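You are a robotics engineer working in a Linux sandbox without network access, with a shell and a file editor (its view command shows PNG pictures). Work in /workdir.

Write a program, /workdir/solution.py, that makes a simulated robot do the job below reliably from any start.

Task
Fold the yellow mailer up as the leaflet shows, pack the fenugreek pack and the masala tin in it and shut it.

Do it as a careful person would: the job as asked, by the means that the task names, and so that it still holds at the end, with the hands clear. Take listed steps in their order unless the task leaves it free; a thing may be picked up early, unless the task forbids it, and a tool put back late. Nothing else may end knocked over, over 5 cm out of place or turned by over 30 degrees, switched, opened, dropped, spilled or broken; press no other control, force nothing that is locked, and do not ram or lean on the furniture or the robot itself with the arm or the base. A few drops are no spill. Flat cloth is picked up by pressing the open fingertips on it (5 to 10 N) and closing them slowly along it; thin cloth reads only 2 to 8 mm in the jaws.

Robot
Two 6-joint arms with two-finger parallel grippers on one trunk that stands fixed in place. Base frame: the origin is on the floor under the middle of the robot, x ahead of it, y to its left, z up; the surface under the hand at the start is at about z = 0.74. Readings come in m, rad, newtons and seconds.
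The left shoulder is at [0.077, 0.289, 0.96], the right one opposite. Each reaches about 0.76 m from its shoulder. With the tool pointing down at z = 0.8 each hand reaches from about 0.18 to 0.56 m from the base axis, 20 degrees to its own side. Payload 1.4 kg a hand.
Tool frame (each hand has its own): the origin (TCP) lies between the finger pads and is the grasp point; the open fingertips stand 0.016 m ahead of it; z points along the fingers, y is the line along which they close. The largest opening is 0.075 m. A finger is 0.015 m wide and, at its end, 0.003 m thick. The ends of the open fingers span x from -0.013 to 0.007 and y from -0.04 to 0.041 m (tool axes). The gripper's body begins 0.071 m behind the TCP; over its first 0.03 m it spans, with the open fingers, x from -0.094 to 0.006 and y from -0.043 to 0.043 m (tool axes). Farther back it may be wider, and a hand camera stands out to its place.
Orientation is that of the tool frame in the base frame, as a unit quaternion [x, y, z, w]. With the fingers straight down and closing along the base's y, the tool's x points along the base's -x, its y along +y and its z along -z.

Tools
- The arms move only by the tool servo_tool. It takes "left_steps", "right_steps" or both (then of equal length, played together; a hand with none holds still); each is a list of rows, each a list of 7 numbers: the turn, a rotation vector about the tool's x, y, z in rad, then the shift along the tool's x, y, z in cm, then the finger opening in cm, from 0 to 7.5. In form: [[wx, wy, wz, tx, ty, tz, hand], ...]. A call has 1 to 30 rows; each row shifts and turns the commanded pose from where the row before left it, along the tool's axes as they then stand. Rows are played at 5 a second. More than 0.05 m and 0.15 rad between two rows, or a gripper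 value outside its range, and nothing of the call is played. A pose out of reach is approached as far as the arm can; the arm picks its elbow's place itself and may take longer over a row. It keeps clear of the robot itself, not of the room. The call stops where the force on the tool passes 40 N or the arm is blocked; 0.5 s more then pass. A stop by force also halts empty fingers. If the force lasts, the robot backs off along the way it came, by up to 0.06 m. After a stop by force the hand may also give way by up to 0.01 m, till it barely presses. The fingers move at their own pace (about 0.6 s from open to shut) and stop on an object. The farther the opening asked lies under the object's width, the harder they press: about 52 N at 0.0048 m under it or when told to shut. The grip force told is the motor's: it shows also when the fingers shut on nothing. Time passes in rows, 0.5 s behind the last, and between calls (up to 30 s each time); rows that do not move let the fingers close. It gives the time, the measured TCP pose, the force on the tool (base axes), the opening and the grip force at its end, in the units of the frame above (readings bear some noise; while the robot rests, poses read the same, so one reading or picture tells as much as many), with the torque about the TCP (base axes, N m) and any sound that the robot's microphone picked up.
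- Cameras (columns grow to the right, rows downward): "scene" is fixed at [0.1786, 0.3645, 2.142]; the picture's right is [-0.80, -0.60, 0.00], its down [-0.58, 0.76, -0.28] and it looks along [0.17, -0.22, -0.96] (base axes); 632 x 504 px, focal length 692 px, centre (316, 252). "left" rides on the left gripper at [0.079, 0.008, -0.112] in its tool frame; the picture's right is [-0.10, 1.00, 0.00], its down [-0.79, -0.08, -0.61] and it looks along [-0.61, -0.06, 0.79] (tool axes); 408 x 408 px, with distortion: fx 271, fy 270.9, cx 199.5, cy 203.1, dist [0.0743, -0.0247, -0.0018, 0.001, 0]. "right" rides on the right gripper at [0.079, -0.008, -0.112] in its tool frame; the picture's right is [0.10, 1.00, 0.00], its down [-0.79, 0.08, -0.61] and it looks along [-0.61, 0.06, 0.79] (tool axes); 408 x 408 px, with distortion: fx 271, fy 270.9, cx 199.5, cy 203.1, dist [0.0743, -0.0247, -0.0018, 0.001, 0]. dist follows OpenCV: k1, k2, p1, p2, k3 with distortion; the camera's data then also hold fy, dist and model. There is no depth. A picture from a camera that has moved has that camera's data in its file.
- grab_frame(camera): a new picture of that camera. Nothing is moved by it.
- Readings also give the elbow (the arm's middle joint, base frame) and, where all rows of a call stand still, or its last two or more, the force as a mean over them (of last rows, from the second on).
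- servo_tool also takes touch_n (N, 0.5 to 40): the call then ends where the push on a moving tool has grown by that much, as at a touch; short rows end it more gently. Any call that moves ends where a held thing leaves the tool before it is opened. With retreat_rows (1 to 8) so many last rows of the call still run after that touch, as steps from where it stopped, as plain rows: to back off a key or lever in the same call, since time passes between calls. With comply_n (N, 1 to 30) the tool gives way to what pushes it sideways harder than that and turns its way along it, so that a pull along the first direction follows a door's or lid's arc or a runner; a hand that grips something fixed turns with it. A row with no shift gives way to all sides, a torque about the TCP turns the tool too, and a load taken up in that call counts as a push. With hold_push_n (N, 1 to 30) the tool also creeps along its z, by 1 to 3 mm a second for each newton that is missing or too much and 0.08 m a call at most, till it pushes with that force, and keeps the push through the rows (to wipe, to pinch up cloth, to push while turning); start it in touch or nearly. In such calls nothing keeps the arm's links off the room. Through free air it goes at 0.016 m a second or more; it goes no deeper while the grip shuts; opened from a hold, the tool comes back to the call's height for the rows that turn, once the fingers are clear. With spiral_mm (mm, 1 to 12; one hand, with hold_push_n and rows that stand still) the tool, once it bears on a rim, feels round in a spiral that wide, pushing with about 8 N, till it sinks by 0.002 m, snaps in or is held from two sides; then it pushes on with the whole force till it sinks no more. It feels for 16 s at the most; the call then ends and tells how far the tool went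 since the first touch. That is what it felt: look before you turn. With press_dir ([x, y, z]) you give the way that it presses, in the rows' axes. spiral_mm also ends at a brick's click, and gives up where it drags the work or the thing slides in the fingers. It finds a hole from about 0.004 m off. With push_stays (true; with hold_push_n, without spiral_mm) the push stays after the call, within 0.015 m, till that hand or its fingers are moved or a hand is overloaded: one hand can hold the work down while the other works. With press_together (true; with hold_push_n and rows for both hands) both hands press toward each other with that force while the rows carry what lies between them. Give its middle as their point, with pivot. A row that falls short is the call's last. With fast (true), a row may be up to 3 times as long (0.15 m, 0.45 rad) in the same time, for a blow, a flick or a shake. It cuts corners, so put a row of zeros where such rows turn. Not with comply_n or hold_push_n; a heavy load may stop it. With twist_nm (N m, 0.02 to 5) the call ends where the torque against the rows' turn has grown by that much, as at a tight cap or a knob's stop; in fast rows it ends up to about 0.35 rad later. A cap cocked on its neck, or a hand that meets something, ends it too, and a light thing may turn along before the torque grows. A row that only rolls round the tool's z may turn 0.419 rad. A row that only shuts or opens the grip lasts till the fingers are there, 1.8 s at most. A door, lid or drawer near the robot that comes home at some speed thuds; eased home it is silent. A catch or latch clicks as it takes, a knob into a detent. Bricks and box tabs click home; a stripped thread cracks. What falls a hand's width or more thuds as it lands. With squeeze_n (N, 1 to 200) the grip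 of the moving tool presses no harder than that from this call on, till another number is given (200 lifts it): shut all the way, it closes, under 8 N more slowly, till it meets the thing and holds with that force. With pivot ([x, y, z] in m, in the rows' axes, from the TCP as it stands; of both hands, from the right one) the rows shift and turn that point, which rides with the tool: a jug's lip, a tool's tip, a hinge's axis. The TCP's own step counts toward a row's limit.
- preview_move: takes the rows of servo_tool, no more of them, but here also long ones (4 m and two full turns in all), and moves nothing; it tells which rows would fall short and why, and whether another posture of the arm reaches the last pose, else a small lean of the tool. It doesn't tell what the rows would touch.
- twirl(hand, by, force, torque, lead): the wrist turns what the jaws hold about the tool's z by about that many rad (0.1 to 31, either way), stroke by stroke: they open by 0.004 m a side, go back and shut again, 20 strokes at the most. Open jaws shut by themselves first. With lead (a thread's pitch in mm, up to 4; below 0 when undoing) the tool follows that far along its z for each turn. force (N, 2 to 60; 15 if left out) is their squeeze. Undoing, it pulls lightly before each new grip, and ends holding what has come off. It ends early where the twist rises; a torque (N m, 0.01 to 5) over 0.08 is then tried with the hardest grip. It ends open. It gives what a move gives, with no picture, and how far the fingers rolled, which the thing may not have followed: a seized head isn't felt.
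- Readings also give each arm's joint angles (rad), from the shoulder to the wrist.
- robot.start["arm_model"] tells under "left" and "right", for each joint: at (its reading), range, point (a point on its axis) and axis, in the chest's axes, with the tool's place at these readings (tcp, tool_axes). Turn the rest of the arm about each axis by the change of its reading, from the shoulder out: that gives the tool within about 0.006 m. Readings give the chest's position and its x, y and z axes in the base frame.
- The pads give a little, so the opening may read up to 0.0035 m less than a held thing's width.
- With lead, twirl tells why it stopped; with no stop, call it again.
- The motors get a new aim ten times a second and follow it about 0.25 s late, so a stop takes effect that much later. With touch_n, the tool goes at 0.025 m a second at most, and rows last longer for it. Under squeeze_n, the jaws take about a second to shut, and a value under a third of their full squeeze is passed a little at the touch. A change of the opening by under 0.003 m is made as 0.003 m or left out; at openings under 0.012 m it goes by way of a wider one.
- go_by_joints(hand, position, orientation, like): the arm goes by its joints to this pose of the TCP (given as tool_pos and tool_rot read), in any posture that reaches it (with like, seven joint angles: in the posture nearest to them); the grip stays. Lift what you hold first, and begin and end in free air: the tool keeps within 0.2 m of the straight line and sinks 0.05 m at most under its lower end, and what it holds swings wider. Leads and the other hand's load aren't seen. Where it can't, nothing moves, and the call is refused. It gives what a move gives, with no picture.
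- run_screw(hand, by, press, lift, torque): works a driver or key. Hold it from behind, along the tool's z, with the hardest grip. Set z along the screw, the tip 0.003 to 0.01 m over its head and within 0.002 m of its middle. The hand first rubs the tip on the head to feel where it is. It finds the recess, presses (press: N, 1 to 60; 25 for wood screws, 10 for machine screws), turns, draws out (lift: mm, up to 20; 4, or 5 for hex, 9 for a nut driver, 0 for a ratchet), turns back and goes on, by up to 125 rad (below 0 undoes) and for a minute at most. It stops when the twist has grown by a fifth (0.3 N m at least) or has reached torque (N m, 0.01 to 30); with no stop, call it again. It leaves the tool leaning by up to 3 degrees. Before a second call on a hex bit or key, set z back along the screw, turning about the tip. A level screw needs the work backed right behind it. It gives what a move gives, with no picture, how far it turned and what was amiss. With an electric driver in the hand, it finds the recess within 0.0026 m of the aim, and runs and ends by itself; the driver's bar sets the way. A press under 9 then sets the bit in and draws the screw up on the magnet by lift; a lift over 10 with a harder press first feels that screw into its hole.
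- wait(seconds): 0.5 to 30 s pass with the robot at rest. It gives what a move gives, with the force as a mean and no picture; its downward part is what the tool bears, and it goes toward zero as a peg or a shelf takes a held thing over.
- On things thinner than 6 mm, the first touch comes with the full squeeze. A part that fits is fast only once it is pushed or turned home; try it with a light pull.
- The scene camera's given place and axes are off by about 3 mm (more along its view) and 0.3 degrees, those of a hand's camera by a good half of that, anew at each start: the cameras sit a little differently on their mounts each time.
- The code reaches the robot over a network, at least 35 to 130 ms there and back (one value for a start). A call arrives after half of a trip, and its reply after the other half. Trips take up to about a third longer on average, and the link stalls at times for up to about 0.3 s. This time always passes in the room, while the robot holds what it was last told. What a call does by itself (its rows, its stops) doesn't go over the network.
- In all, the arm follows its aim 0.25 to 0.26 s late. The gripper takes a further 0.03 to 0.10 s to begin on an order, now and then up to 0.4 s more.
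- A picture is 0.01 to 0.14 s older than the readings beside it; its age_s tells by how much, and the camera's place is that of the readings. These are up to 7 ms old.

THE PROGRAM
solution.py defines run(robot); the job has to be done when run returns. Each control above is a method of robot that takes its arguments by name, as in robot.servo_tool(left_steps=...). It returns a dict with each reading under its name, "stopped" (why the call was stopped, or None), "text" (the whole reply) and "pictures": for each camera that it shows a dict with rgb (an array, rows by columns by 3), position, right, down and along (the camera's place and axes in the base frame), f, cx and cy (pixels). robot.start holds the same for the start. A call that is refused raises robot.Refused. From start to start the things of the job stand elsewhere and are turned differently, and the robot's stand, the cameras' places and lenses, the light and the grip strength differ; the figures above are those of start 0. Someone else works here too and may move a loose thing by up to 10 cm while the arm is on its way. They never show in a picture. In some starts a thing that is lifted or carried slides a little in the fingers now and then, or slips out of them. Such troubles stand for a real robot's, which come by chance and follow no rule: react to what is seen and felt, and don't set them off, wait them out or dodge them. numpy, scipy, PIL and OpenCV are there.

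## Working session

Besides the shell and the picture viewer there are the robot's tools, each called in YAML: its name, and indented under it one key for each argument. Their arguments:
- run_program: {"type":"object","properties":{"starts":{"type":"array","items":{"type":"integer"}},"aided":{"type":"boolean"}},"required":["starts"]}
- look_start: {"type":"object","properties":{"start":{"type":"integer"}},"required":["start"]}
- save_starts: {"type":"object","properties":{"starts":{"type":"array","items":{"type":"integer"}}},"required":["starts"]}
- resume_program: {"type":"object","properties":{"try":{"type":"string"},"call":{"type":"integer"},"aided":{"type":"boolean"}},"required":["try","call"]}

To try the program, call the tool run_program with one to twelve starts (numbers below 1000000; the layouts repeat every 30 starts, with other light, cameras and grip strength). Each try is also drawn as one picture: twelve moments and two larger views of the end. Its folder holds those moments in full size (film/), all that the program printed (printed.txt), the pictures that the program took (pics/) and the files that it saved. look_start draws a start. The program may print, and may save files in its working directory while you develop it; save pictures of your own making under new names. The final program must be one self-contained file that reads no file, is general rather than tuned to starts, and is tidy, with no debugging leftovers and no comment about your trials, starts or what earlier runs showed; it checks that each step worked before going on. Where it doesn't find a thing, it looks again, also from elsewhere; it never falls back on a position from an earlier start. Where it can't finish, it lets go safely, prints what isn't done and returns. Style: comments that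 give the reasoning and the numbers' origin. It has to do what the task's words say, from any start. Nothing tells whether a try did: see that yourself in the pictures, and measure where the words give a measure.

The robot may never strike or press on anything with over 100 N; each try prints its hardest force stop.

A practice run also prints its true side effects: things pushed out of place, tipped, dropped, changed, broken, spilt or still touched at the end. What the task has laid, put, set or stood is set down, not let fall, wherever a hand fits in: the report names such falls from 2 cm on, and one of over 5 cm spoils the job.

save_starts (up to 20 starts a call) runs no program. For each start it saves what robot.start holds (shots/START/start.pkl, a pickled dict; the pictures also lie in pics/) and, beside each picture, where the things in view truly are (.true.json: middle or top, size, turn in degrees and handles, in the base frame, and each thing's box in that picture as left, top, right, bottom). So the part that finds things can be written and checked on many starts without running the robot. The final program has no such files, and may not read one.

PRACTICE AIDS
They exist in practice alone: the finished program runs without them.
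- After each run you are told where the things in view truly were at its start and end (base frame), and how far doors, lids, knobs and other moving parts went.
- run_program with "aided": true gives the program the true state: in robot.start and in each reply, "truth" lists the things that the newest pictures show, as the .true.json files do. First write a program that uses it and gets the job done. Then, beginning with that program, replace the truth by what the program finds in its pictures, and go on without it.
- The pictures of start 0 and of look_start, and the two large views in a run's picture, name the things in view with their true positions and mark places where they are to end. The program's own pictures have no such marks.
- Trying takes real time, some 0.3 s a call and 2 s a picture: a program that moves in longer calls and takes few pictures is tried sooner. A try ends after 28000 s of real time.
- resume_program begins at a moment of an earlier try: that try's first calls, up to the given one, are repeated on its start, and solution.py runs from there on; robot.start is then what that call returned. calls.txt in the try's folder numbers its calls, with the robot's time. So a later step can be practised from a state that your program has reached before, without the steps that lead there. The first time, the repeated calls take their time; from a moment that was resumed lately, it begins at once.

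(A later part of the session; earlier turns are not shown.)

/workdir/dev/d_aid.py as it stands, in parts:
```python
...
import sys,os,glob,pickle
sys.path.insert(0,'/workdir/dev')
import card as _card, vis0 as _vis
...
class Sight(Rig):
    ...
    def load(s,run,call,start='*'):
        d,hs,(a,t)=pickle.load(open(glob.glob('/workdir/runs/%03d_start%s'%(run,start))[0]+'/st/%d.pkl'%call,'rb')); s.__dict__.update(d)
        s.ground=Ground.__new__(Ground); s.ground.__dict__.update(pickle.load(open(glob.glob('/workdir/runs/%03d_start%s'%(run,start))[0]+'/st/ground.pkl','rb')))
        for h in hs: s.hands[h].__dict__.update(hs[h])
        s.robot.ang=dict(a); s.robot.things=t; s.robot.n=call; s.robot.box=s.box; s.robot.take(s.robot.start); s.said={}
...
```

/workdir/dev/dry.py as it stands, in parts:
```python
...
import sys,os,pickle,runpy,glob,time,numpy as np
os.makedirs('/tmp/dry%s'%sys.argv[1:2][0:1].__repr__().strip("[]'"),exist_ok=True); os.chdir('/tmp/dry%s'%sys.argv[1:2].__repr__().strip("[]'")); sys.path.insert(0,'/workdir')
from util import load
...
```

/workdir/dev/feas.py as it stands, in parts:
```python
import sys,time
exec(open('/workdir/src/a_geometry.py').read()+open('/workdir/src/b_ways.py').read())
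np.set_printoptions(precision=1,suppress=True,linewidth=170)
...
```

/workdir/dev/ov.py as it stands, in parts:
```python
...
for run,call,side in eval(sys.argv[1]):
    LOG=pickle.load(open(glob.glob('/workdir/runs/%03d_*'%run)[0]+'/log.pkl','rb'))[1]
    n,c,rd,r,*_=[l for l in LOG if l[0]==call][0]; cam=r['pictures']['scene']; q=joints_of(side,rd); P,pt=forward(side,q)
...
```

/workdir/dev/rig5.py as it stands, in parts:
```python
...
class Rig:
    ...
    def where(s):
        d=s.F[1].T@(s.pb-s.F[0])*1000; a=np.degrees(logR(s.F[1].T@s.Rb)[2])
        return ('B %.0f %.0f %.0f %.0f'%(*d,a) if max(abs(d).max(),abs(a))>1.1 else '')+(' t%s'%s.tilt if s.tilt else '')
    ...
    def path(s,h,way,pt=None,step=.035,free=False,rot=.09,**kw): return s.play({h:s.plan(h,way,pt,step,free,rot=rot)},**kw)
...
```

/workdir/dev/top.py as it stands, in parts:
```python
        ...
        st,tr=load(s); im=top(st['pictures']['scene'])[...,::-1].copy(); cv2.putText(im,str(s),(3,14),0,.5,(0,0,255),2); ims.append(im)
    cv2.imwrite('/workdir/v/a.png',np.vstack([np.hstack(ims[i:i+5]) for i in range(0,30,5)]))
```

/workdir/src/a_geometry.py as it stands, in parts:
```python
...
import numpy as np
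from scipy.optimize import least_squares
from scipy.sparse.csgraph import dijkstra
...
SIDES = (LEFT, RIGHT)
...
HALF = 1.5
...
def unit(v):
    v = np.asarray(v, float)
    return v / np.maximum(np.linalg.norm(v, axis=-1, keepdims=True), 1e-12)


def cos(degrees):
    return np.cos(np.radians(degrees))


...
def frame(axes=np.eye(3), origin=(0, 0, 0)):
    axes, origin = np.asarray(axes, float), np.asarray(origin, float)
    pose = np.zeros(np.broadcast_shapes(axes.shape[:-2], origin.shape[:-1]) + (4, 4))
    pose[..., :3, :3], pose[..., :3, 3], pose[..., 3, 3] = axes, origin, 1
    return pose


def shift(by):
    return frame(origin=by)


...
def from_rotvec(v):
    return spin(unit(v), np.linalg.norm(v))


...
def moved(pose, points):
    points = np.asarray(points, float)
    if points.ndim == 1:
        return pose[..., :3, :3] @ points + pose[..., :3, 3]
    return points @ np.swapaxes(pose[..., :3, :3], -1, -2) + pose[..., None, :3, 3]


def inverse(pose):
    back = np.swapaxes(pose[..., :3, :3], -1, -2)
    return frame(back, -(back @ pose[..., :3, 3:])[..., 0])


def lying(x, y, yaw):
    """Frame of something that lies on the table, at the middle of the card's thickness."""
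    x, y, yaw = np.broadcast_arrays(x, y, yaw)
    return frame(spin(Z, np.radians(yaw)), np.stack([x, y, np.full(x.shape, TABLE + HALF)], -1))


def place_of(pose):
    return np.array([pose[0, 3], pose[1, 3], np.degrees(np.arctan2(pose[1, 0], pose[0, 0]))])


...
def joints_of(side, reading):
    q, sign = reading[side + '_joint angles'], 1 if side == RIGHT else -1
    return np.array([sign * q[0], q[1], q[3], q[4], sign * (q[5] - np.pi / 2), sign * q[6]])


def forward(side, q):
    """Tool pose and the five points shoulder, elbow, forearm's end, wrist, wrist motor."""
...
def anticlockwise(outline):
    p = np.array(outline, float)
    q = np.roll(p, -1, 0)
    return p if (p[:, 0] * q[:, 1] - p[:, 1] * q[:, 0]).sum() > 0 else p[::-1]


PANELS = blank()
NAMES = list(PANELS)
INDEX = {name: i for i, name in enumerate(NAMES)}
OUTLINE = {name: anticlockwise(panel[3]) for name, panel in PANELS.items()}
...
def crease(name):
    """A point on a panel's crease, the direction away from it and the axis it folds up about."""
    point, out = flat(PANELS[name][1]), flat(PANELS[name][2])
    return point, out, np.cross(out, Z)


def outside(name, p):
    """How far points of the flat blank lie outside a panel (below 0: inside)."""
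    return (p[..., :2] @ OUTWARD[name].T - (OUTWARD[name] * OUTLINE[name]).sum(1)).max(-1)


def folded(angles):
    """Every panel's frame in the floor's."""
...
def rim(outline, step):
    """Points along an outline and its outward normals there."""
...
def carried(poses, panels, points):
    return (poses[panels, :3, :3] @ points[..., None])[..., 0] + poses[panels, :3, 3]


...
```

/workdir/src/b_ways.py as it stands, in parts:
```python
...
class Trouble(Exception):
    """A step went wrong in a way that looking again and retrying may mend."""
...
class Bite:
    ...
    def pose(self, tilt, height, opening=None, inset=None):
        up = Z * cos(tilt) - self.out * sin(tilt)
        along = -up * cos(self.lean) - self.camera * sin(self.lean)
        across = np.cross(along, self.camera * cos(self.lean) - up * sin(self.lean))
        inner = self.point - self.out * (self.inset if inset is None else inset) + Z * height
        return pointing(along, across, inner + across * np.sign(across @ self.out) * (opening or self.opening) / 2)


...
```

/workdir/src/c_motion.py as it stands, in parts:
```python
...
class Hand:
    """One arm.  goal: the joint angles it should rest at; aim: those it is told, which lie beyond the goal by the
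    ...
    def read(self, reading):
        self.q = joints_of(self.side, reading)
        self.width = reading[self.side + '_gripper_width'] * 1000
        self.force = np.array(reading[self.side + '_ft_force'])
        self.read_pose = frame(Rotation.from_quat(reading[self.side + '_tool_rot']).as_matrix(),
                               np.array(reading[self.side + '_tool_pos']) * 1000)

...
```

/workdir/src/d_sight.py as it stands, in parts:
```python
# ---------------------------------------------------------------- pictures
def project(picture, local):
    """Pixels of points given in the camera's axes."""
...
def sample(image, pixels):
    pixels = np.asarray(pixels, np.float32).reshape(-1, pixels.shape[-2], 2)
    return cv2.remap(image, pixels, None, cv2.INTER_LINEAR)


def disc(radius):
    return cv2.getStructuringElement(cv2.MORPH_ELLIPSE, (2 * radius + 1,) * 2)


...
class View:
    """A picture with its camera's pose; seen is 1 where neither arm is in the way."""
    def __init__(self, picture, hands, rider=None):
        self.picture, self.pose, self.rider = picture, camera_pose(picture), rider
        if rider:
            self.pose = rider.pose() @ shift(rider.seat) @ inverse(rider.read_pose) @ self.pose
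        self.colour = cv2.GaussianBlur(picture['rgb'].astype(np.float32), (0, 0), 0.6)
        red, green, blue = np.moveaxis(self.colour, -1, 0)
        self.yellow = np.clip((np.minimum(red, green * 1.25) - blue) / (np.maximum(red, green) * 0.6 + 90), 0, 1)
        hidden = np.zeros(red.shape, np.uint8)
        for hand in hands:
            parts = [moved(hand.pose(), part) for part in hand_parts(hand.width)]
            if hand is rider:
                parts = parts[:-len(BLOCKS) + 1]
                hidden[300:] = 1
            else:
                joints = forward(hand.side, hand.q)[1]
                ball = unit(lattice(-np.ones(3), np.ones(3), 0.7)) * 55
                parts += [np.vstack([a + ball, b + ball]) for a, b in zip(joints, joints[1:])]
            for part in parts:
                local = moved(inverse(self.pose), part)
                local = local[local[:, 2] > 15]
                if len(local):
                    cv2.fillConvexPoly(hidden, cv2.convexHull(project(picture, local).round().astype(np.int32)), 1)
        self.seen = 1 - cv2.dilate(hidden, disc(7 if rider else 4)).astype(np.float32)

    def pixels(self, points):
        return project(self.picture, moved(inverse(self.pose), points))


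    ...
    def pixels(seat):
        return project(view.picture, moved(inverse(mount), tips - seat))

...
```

```bash
cd /workdir; cat >> src/d_sight.py <<'E'


# ---------------------------------------------------------------- fitting the box to pictures
SLOTS = [anticlockwise([(s * 94, t * 18), (s * 100, t * 18), (s * 100, t * 45), (s * 94, t * 45)])[::-1]
         for s in (1, -1) for t in (1, -1)]


def lineage(name):
    return [name] + lineage(PANELS[name][0]) if PANELS[name][0] else []


def edge_table():
    """Points on the panels' outlines, their outward normals, their panels and the panel joined there (-1: cut edge)."""
    rows = []
    for name, outline in [*OUTLINE.items(), *(('floor', slot) for slot in SLOTS)]:
        for point, normal in zip(*rim(outline, 5)):
            u, v = abs(point[0]), point[1]
            # The thumb notch and the locking tabs are not in the outlines.
            if (u < 12 and v < -120) or (u > 234 and 16 < abs(v) < 47):
                continue
            joined = [INDEX[to] for to in NAMES if to != name and outside(to, point + normal) < 0]
            rows.append((point, normal, INDEX[name], (joined + [-1])[0] if outline is OUTLINE[name] else -1))
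    return [np.array(column) for column in zip(*rows)]


EDGE_POINT, EDGE_NORMAL, EDGE_PANEL, EDGE_JOINED = edge_table()
RIDES_ON = np.array([[to in lineage(name) for to in NAMES] for name in NAMES])
CREASE_POINT, _, CREASE_AXIS = map(np.array, zip(*[crease(name) for name in NAMES[1:2] + NAMES[1:]]))


def first_hit(panels, eye, rays):
    """For each ray, the panel that it meets first (-1: none) and how far away."""
    far = np.full((len(NAMES) + 1, len(rays)), 1e6, np.float32)
    for i, name in enumerate(NAMES):
        start, way = moved(inverse(panels[i]), eye), rays @ panels[i, :3, :3]
        run = (HALF * np.sign(start[2]) - start[2]) / (way[:, 2] + 1e-9)
        far[i + 1] = np.where((run > 0) & (outside(name, start + way * run[:, None]) < 0), run, 2e6)
    return far.argmin(0) - 1, far.min(0)


class Fit:
    """The box's place, its creases' angles and the errors of the cameras' poses, fitted to the card's edges.
    x holds them in this order, the errors as a turn (degrees) about each view's pivot and a shift (mm)."""

    def __init__(self, views, place, angles, spreads):
        self.views = views
        self.prior = np.r_[place, [angles.get(name, 0) for name in NAMES], np.zeros(6 * len(views))]
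        self.weight = np.linalg.inv(block_diag(np.diag(np.square(spreads) + 1e-6), *(view.doubt for view in views)))
        self.x = self.prior.copy()

    def error(self, k):
        return slice(3 + len(NAMES) + 6 * k, 9 + len(NAMES) + 6 * k)

    def angles(self):
        return dict(zip(NAMES[1:], self.x[4:]))

    def panels(self):
        return lying(*self.x[:3]) @ folded(self.angles())

    def camera(self, k):
        view, error = self.views[k], self.x[self.error(k)]
        return shift(view.pivot + error[3:]) @ frame(from_rotvec(np.radians(error[:3]))) @ shift(-view.pivot) @ view.pose

    def edges(self, k, panels):
        """The edges that a view should show: their panels, their points on the face turned to the camera, the way
        out across them, and whether more card lies beyond."""
        view, camera = self.views[k], self.camera(k)
        eye, normals = camera[:3, 3], panels[:, :3, 2]
        face = np.sign(((eye - panels[:, :3, 3]) * normals).sum(1))
        spots = EDGE_POINT + np.outer(face[EDGE_PANEL], HALF * Z)
        rays = unit(carried(panels, EDGE_PANEL, spots) - eye)
        local = rays @ camera[:3, :3]
        some = np.flatnonzero((local[:, 2] > 0.55) & (abs((rays * normals[EDGE_PANEL]).sum(1)) > 0.05)
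                              & (sample(view.seen, project(view.picture, local)[None])[0] > 0.9))
        rays, own, joined = rays[some], EDGE_PANEL[some], EDGE_JOINED[some]
        outward = (panels[own, :3, :3] @ EDGE_NORMAL[some, :, None])[..., 0]
        across = unit(np.cross(np.cross(normals[own], outward), rays))
        across *= np.sign((across * outward).sum(1, keepdims=True))
        steps = np.array([-0.6, 1.2, 3])[:, None, None] / view.picture['f']
        inner, near, beyond = first_hit(panels, eye, (rays + across * steps).reshape(-1, 3))[0].reshape(3, -1)
        # Between panels that lie nearly parallel there is no step in the shading.
        alike = (beyond >= 0) & (abs((normals[own] * normals[beyond]).sum(1)) > cos(22))
        good = (inner == own) & ((near == beyond) | (near < 0)) & ~alike & ~((joined == beyond) & (joined > own))
        return own[good], spots[some][good], across[good], beyond[good] >= 0

    def measure(self, k, panels, edges, reach):
        """Where the picture has these edges (pixels outward), how clear they are there (0 to 1), and how many pixels
        a millimetre in each direction makes."""
        view, back, (own, spots, across, inside) = self.views[k], inverse(self.camera(k)), edges
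        points = carried(panels, own, spots)
        pixels, *nudged = project(view.picture, moved(back, points + np.vstack([np.zeros(3), np.eye(3)])[:, None]))
        rates = np.stack([one - pixels for one in nudged], 1)
        normal = unit((rates * across[..., None]).sum(1))
        steps = np.arange(-reach - 1.5, reach + 1.6, 0.5)
        yellow, shade, seen = np.moveaxis(sample(view.layers, pixels[:, None] + normal[:, None] * steps[:, None]), -1, 0)
        step = np.where(inside[:, None], abs(shade[:, :-4] - shade[:, 4:]) / 0.12 * (np.maximum(yellow[:, :-4], yellow[:, 4:]) > 0.3),
                        (yellow[:, :-4] - yellow[:, 4:]) / 0.2 * (yellow[:, 4:] < 0.45))
        step *= (seen[:, :-4] > 0.9) & (seen[:, 4:] > 0.9)
        before, here, after, steps = step[:, :-2], step[:, 1:-1], step[:, 2:], steps[3:-3]
        peaks = np.where((here >= before) & (here >= after), np.minimum(here, 1.5 + 0.1 * here), 0)
        rows, best = np.arange(len(own)), (peaks * np.exp(-0.5 * (steps / reach) ** 2)).argmax(1)
        a, b, c = before[rows, best], here[rows, best], after[rows, best]
        found = steps[best] + 0.5 * np.clip(0.5 * (a - c) / np.minimum(a - 2 * b + c, -1e-6), -1, 1)
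        return found, np.clip(peaks[rows, best] * 1.6 - 0.6, 0, 1), (rates * normal[:, None]).sum(-1), points

    def slopes(self, k, panels, own, rate, points):
        """How many pixels outward each edge point moves for each entry of x."""
        slopes, moment = np.zeros((len(own), len(self.x))), np.cross(points, rate)
        hinges, axes = carried(panels, np.arange(len(NAMES)), CREASE_POINT), (panels[:, :3, :3] @ CREASE_AXIS[..., None])[..., 0]
        slopes[:, :2] = rate[:, :2]
        slopes[:, 2] = np.radians(np.cross(points - panels[0, :3, 3], rate)[:, 2])
        slopes[:, 3:3 + len(NAMES)] = np.radians(moment @ axes.T - rate @ np.cross(axes, hinges).T) * RIDES_ON[own]
        slopes[:, self.error(k)] = -np.c_[np.radians(np.cross(points - self.views[k].pivot, rate)), rate]
        return slopes

    def refine(self, reaches):
        """Draw the model's edges onto the pictures', searching less far each time."""
        for turn_, reach in enumerate(reaches):
            panels = self.panels()
            if turn_ % 2 == 0:
                shown = [self.edges(k, panels) for k in range(len(self.views))]
            rows = []
            for k, edges in enumerate(shown):
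                if len(edges[0]):
                    found, clear, rate, points = self.measure(k, panels, edges, reach)
                    # The card's outline is known to about half a millimetre, a picture's edge to a third of a pixel.
                    noise = np.hypot(max(0.35, reach / 6), np.linalg.norm(rate, axis=1) * 0.5) * np.where(edges[3], 1.5, 1)
                    rows.append((self.slopes(k, panels, edges[0], rate, points), found, clear, noise, np.full(len(found), k), edges[0]))
            if not rows:
                raise Trouble('the box is out of sight')
            slopes, found, clear, noise, self.view_of, self.panel_of = map(np.concatenate, zip(*rows))
            change = np.zeros(len(self.x))
            for slack in (4, 2, 1.5, 1.5):
                # Neighbouring points share their errors, so that some six of them count as one.
                trust = clear / (1 + ((found - slopes @ change) / noise / slack) ** 2) / noise ** 2 / 6
                self.sureness = slopes.T @ (slopes * trust[:, None]) + self.weight
                change = np.linalg.solve(self.sureness, slopes.T @ (trust * found) + self.weight @ (self.prior - self.x))
            self.x = self.x + change
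            self.miss = found - slopes @ change
            self.met = clear * (abs(self.miss) < 1 + 1.5 * noise)
        return self
E
python3 - <<'E'
p='/workdir/src/d_sight.py'; s=open(p).read()
s=s.replace("""        self.seen = 1 - cv2.dilate(hidden, disc(7 if rider else 4)).astype(np.float32)
""","""        self.seen = 1 - cv2.dilate(hidden, disc(7 if rider else 4)).astype(np.float32)
        self.layers = np.dstack([self.yellow, np.log(red + green + 30), self.seen])
        self.pivot = (rider.pose() if rider else self.pose)[:3, 3]
        self.doubt = np.diag(np.square([2, 2, 2, 7, 7, 7] if rider else [0.001] * 6))
""")
open(p,'w').write(s)
p='/workdir/src/a_geometry.py'; s=open(p).read()
s=s.replace("from scipy.optimize","from scipy.linalg import block_diag\nfrom scipy.optimize")
open(p,'w').write(s)
E
cat > dev/lab.py <<'E'
import sys,time,pickle,glob,os; sys.path[:0]=['/workdir/dev','/workdir']
exec(''.join(open('/workdir/src/'+f).read() for f in('a_geometry.py','b_ways.py','c_motion.py','d_sight.py')))
np.set_printoptions(precision=1,suppress=True,linewidth=170)
def logs(run,start='*'): return pickle.load(open(glob.glob('/workdir/runs/%03d_start%s'%(run,start))[0]+'/log.pkl','rb'))[1]
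def mkview(l,raw=False,seat=None):
    n,c,rd,r,ang,box=l[:6]; H={h:Hand(h,rd) for h in SIDES}
    if len(l)>6:
        for h in H:
            for k in('seat',) if raw else l[6][h]: H[h].__dict__[k]=l[6][h][k]
    if seat is not None and c in H: H[c].seat=seat[c]
    return View(r['pictures'][c],H.values(),H.get(c))
def draw(f,k,zoom=1,crop=None):
    v=f.views[k]; P=f.panels(); own,spots,across,inside=f.edges(k,P); im=v.picture['rgb'][...,::-1].copy(); im=(255*(im/255.)**.8).astype(np.uint8); im[v.seen<.5]//=2
    q=project(v.picture,moved(inverse(f.camera(k)),carried(P,own,spots))); o=np.zeros(2)
    if not v.rider:
        c=project(v.picture,moved(inverse(f.camera(k)),P[0,:3,3]+(30,0,30))); zoom=408/(v.picture['f']/np.linalg.norm(P[0,:3,3]-v.pose[:3,3])*560); o=204-c*zoom
    elif zoom!=1: o=204-q.mean(0)*zoom
    im=cv2.warpAffine(im,np.array([[zoom,0,o[0]],[0,zoom,o[1]]],float),(408,408),flags=cv2.INTER_CUBIC)
    if len(own):
        found,clear,_,_=f.measure(k,P,(own,spots,across,inside),2)
        for p,a,b,i in zip(q*zoom+o,found,clear,inside): cv2.circle(im,tuple(p.round().astype(int).tolist()),1,((255,0,0) if i else (0,160,0)) if b>.5 and abs(a)<1.5 else (0,0,255),-1)
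    return im
def sheet(ims,nc=4):
    ims=list(ims)
    while len(ims)%nc and len(ims)>nc: ims.append(ims[0]*0)
    cv2.imwrite('/workdir/v/a.png',np.vstack([np.hstack(ims[k:k+nc]) for k in range(0,len(ims),nc)]))
E
cat > /tmp/t1.py <<'E'
exec(open('/workdir/dev/lab.py').read())
ims=[]
for st,calls in((21,(7,8,9,22)),(5,(7,8,9,11))):
  for l in logs(64,st):
    if l[0] not in calls: continue
    t=time.time(); v=mkview(l); f=Fit([v],place_of(l[5]),l[4],np.r_[[0 if v.rider else 9]*3,np.zeros(17)]).refine((30,20,14,10,6,4,3,2))
    print(l[0],l[1],f.x[:3]-f.prior[:3],f.x[20:],np.sqrt(np.diag(np.linalg.inv(f.sureness)))[20:],'%.0f/%d %.2fs'%(f.met.sum(),len(f.met),time.time()-t)); ims.append(draw(f,0))
sheet(ims)
E
python3 /tmp/t1.py
```

```text
7 scene [-5.   4.4 -0.4] [ 0.  0. -0.  0. -0. -0.] [0. 0. 0. 0. 0. 0.] 357/365 0.06s
8 left [ 0.  0. -0.] [-1.2  1.9 -0.7 -4.1 -3.1 -1.2] [1.2 1.2 0.7 3.5 4.7 4.6] 47/55 0.03s
9 right [-0.  0. -0.] [ -2.2   1.6  -2.7   1.8 -10.1  -6.2] [1.3 1.3 1.  4.9 5.3 5.7] 29/30 0.02s
22 left [ 0. -0. -0.] [ 0.4  0.1  1.  -1.4  1.1 -0.4] [1.9 2.  0.6 2.  4.5 6.7] 32/49 0.03s
7 scene [2.4 0.7 0.3] [-0.  0.  0. -0. -0. -0.] [0. 0. 0. 0. 0. 0.] 335/347 0.05s
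8 left [-0.  0. -0.] [-2.2  1.3  1.8  3.2 -7.5 -1.5] [1.2 1.1 0.5 3.7 4.1 3. ] 57/61 0.03s
9 right [-0. -0. -0.] [ 1.3 -4.   3.1  1.9  5.3 -2.3] [0.8 0.3 0.3 1.3 1.7 2.9] 70/96 0.03s
11 right [ 0. -0.  0.] [ 0.4  0.1 -0.4 -4.1  3.9  3.3] [1.5 1.7 0.4 2.3 5.6 4.7] 42/66 0.03s
```

View /workdir/v/a.png

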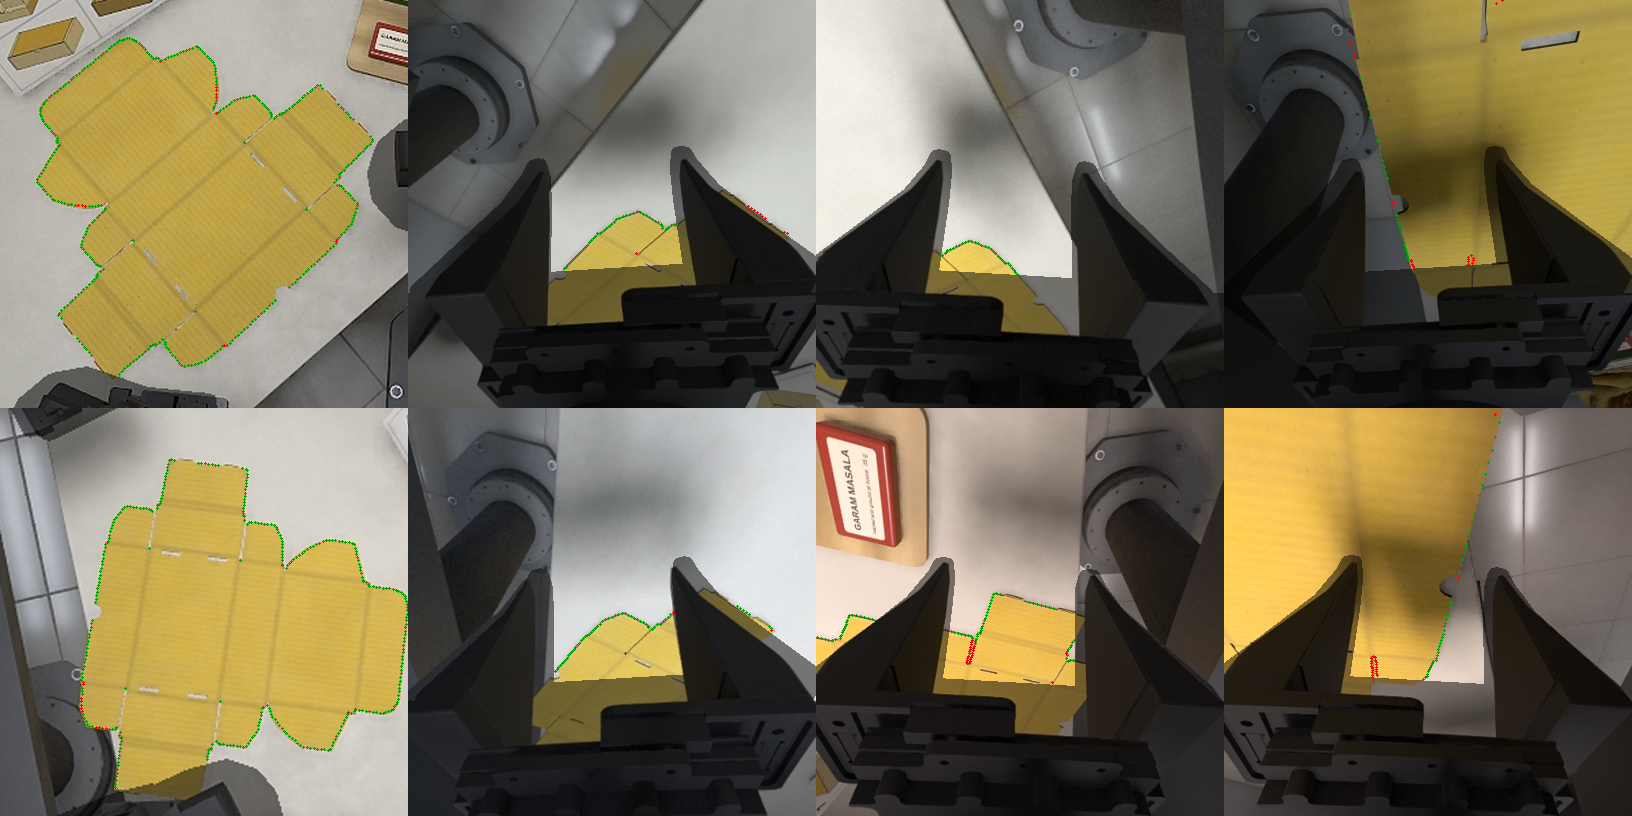

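```bash
cd /workdir; cat dev/fitc.py dev/fitc2.py dev/fitc3.py | cut -c1-220; grep -h "out of reach" runs/064_start19/printed.txt runs/064_start19/calls.txt | head -3; python3 - <<'E'
exec(open('/workdir/dev/lab.py').read())
for l in logs(64,19):
    if l[1]=='left':
        q=joints_of('left',l[2]); P,pt=forward('left',q); print(l[0],np.degrees(q).round(),P[:3,3].round(),pt[1:].round().tolist())
E
```

```text
import pickle,re
from kin0 import *
from scipy.optimize import least_squares
np.set_printoptions(precision=3,suppress=True,linewidth=170)
D=pickle.load(open('/workdir/runs/022_start19/D.pkl','rb'))
st=pickle.load(open('/workdir/shots/19/start.pkl','rb'))
K={h:Kin(st['arm_model'][h],np.array([0,0,.96])) for h in('left','right')}
S=[]
for fx,mv,P,Rr,ps,gr,o in D:
    m=re.search(r'\(row (\d+): the arm would meet the other arm; short by ([\d.]+)',o)
    if not m or int(m[1])==1 or not o.startswith(mv): continue
    i=int(m[1])-1; d=(ps[1]-ps[0])/.011; p=ps[i]-d*float(m[2])
    E={}
    for h,pp in((fx,P),(mv,p)):
        q=K[h].ik(pp,Rr[h],K[h].at)[0]; E[h]=K[h].fk(q,True)
    S.append((E,gr))
print(len(S))
def segd(a,b,c,d):
    t=np.linspace(0,1,25); X=a[:,None]+(b-a)[:,None]*t[None,:,None]
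    e=(d-c)[:,None]; s=np.clip(((X-c[:,None])*e).sum(2)/((e*e).sum(2)+1e-12),0,1)
    return np.linalg.norm(X-c[:,None]-s[...,None]*e,axis=2).min(1)
A={h:[np.array([s[0][h][k] for s in S]) for k in range(4)] for h in K}
def caps(h,x):
    p,R,P,_=A[h]; T=lambda v:p+R@np.array(v); s=1 if h=='left' else -1
    return [(T([x[0],0,x[1]]),T([x[2],0,x[3]]),x[4]),(T([x[5],s*x[6],x[7]]),T([x[8],s*x[6],x[9]]),x[10]),(P[:,2],P[:,3],x[11]),(P[:,3],P[:,4],x[12]),(T([x[13],x[14],x[15]]),T([x[13],-x[14],x[15]]),x[16])]
def M(x): return np.array([[segd(a,b,c,d)-r-r2 for c,d,r2 in caps('right',x)] for a,b,r in caps('left',x)])
f=lambda x:M(x).min((0,1))
x0=np.array([-.044,-.09,-.044,-.17,.06,.08,.008,-.115,.0,-.13,.04,.05,.05,-.04,.03,-.08,.04])
r=least_squares(lambda x:np.r_[f(x),(x-x0)*.1],x0,loss='soft_l1',f_scale=.003); print(r.x); e=f(r.x); print(np.percentile(e,[0,5,25,50,75,95,100]))
m=M(r.x).reshape(25,-1).argmin(0); print(np.bincount(m,minlength=25).reshape(5,5)); g=np.array([s[1] for s in S]); print(e[g>0].mean(),e[g==0].mean())
exec(open('fitc.py').read().split('def segd')[0])
A={h:[np.array([s[0][h][k] for s in S]) for k in range(4)] for h in K}
gr=np.array([s[1] for s in S])
def frames(h):
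    p,R,P,Ax=A[h]
    def fr(z,y): 
        z=z/np.linalg.norm(z,axis=1)[:,None]; x=np.cross(y,z); x/=np.linalg.norm(x,axis=1)[:,None]; return np.stack([x,np.cross(z,x),z],2)
    return [(p,R),(P[:,3],fr(P[:,3]-P[:,2],Ax[:,3])),(P[:,4],fr(Ax[:,4],Ax[:,3]))]
FR={h:frames(h) for h in K}
init=[(0,-.044,0,-.09,.05),(0,-.044,0,-.15,.05),(0,.08,0,-.112,.04),(0,-.044,.04,-.08,.035),(0,-.044,-.04,-.08,.035),(0,0,0,-.02,.02),(0,.02,0,-.13,.03),(0,-.044,0,-.19,.05),(1,0,0,0,.05),(1,0,0,-.08,.05),(1,0,0,-.16,.05
fi=[i[0] for i in init]; x0=np.array([i[1:] for i in init])
def M(x):
    x=x.reshape(-1,4); C={h:np.stack([FR[h][k][0]+FR[h][k][1]@x[i,:3] for i,k in enumerate(fi)],1) for h in K}
    return np.linalg.norm(C['left'][:,:,None]-C['right'][:,None],axis=3)-x[:,3][:,None]-x[:,3]
best=None; rng=np.random.default_rng(0)
for t in range(12):
    x=(x0 if best is None or t<5 else best.x.reshape(-1,4))+rng.normal(0,.008,x0.shape)*(t>0); x=x.ravel()
    for b in(.008,.003,.001):
        def f(x):
            m=M(x).reshape(len(S),-1); mm=m.min(1); return np.r_[mm-b*np.log(np.exp(-(m-mm[:,None])/b).sum(1)),(x-x0.ravel())*.1]
        r=least_squares(f,x,loss='soft_l1',f_scale=.003,max_nfev=25); x=r.x
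    if best is None or r.cost<best.cost: best=r
x=best.x; m=M(x).reshape(len(S),-1); e=m.min(1); n=len(fi); k=m.argmin(1)
print(np.c_[fi,x.reshape(-1,4)*1000,np.bincount(np.r_[k//n,k%n],minlength=n)].round(0)); print(np.percentile(e,[0,5,25,50,75,95,100]),e[gr>0].mean(),e[gr==0].mean())
exec(open('fitc.py').read().split('def caps')[0])
def pts(h):
    p,R,P,_=A[h]; return dict(el=P[:,2],j4=P[:,3],j5=P[:,4],j6=P[:,5],tcp=p,cam=p+R@np.array([.079,0,-.112]))
PL,PR=pts('left'),pts('right')
print({k:(np.einsum('nij,ni->nj',A['left'][1],PL[k]-PL['tcp'])[:3]*1000).round().tolist() for k in('j5','j6')})
segs=[(k,k) for k in PL]+[('el','j4'),('j4','j5'),('j5','j6'),('j5','tcp'),('j6','tcp'),('j4','tcp'),('el','j5'),('el','j6'),('j4','j6')]
o=[]
for a in segs:
    for b in segs:
        if a>b: continue
        d=np.minimum(segd(PL[a[0]],PL[a[1]],PR[b[0]],PR[b[1]]),segd(PR[a[0]],PR[a[1]],PL[b[0]],PL[b[1]])); q=np.percentile(d,[1,10,25,50])
        o.append((q[2]-q[0],a,b,q))
for x in sorted(o,key=lambda x:x[0])[:12]: print(x[1:])
8 [ 13.  -1. 129.  52.  -1.  88.] [289. 401. 880.] [[77.0, 304.0, 1224.0], [301.0, 356.0, 1120.0], [301.0, 356.0, 1046.0], [365.0, 370.0, 1046.0]]
11 [-41.  14. 140.  19.   9.  54.] [252. 149. 777.] [[123.0, 246.0, 1216.0], [245.0, 142.0, 1022.0], [251.0, 137.0, 949.0], [301.0, 94.0, 956.0]]
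20 [ 14.   3. 129.  54.  -6.  89.] [269. 413. 869.] [[93.0, 308.0, 1224.0], [308.0, 361.0, 1103.0], [300.0, 359.0, 1029.0], [364.0, 375.0, 1022.0]]
27 [ 14.   3. 131.  50.   1.  91.] [281. 395. 857.] [[94.0, 308.0, 1224.0], [306.0, 360.0, 1098.0], [301.0, 359.0, 1024.0], [365.0, 375.0, 1019.0]]
30 [-39.  15. 141.  18.  13.  54.] [248. 142. 771.] [[128.0, 244.0, 1215.0], [249.0, 146.0, 1017.0], [255.0, 140.0, 943.0], [306.0, 99.0, 951.0]]
42 [ 14.   7. 129.  53.  -3.  89.] [264. 407. 851.] [[112.0, 313.0, 1222.0], [317.0, 366.0, 1085.0], [304.0, 363.0, 1012.0], [367.0, 379.0, 1001.0]]
45 [-37.  19. 140.  23.   7.  55.] [244. 182. 761.] [[144.0, 237.0, 1210.0], [261.0, 150.0, 1004.0], [259.0, 152.0, 930.0], [312.0, 113.0, 928.0]]
57 [ 14.   5. 129.  54.  -7.  90.] [262. 417. 862.] [[102.0, 311.0, 1223.0], [312.0, 365.0, 1094.0], [301.0, 362.0, 1021.0], [364.0, 378.0, 1011.0]]
```

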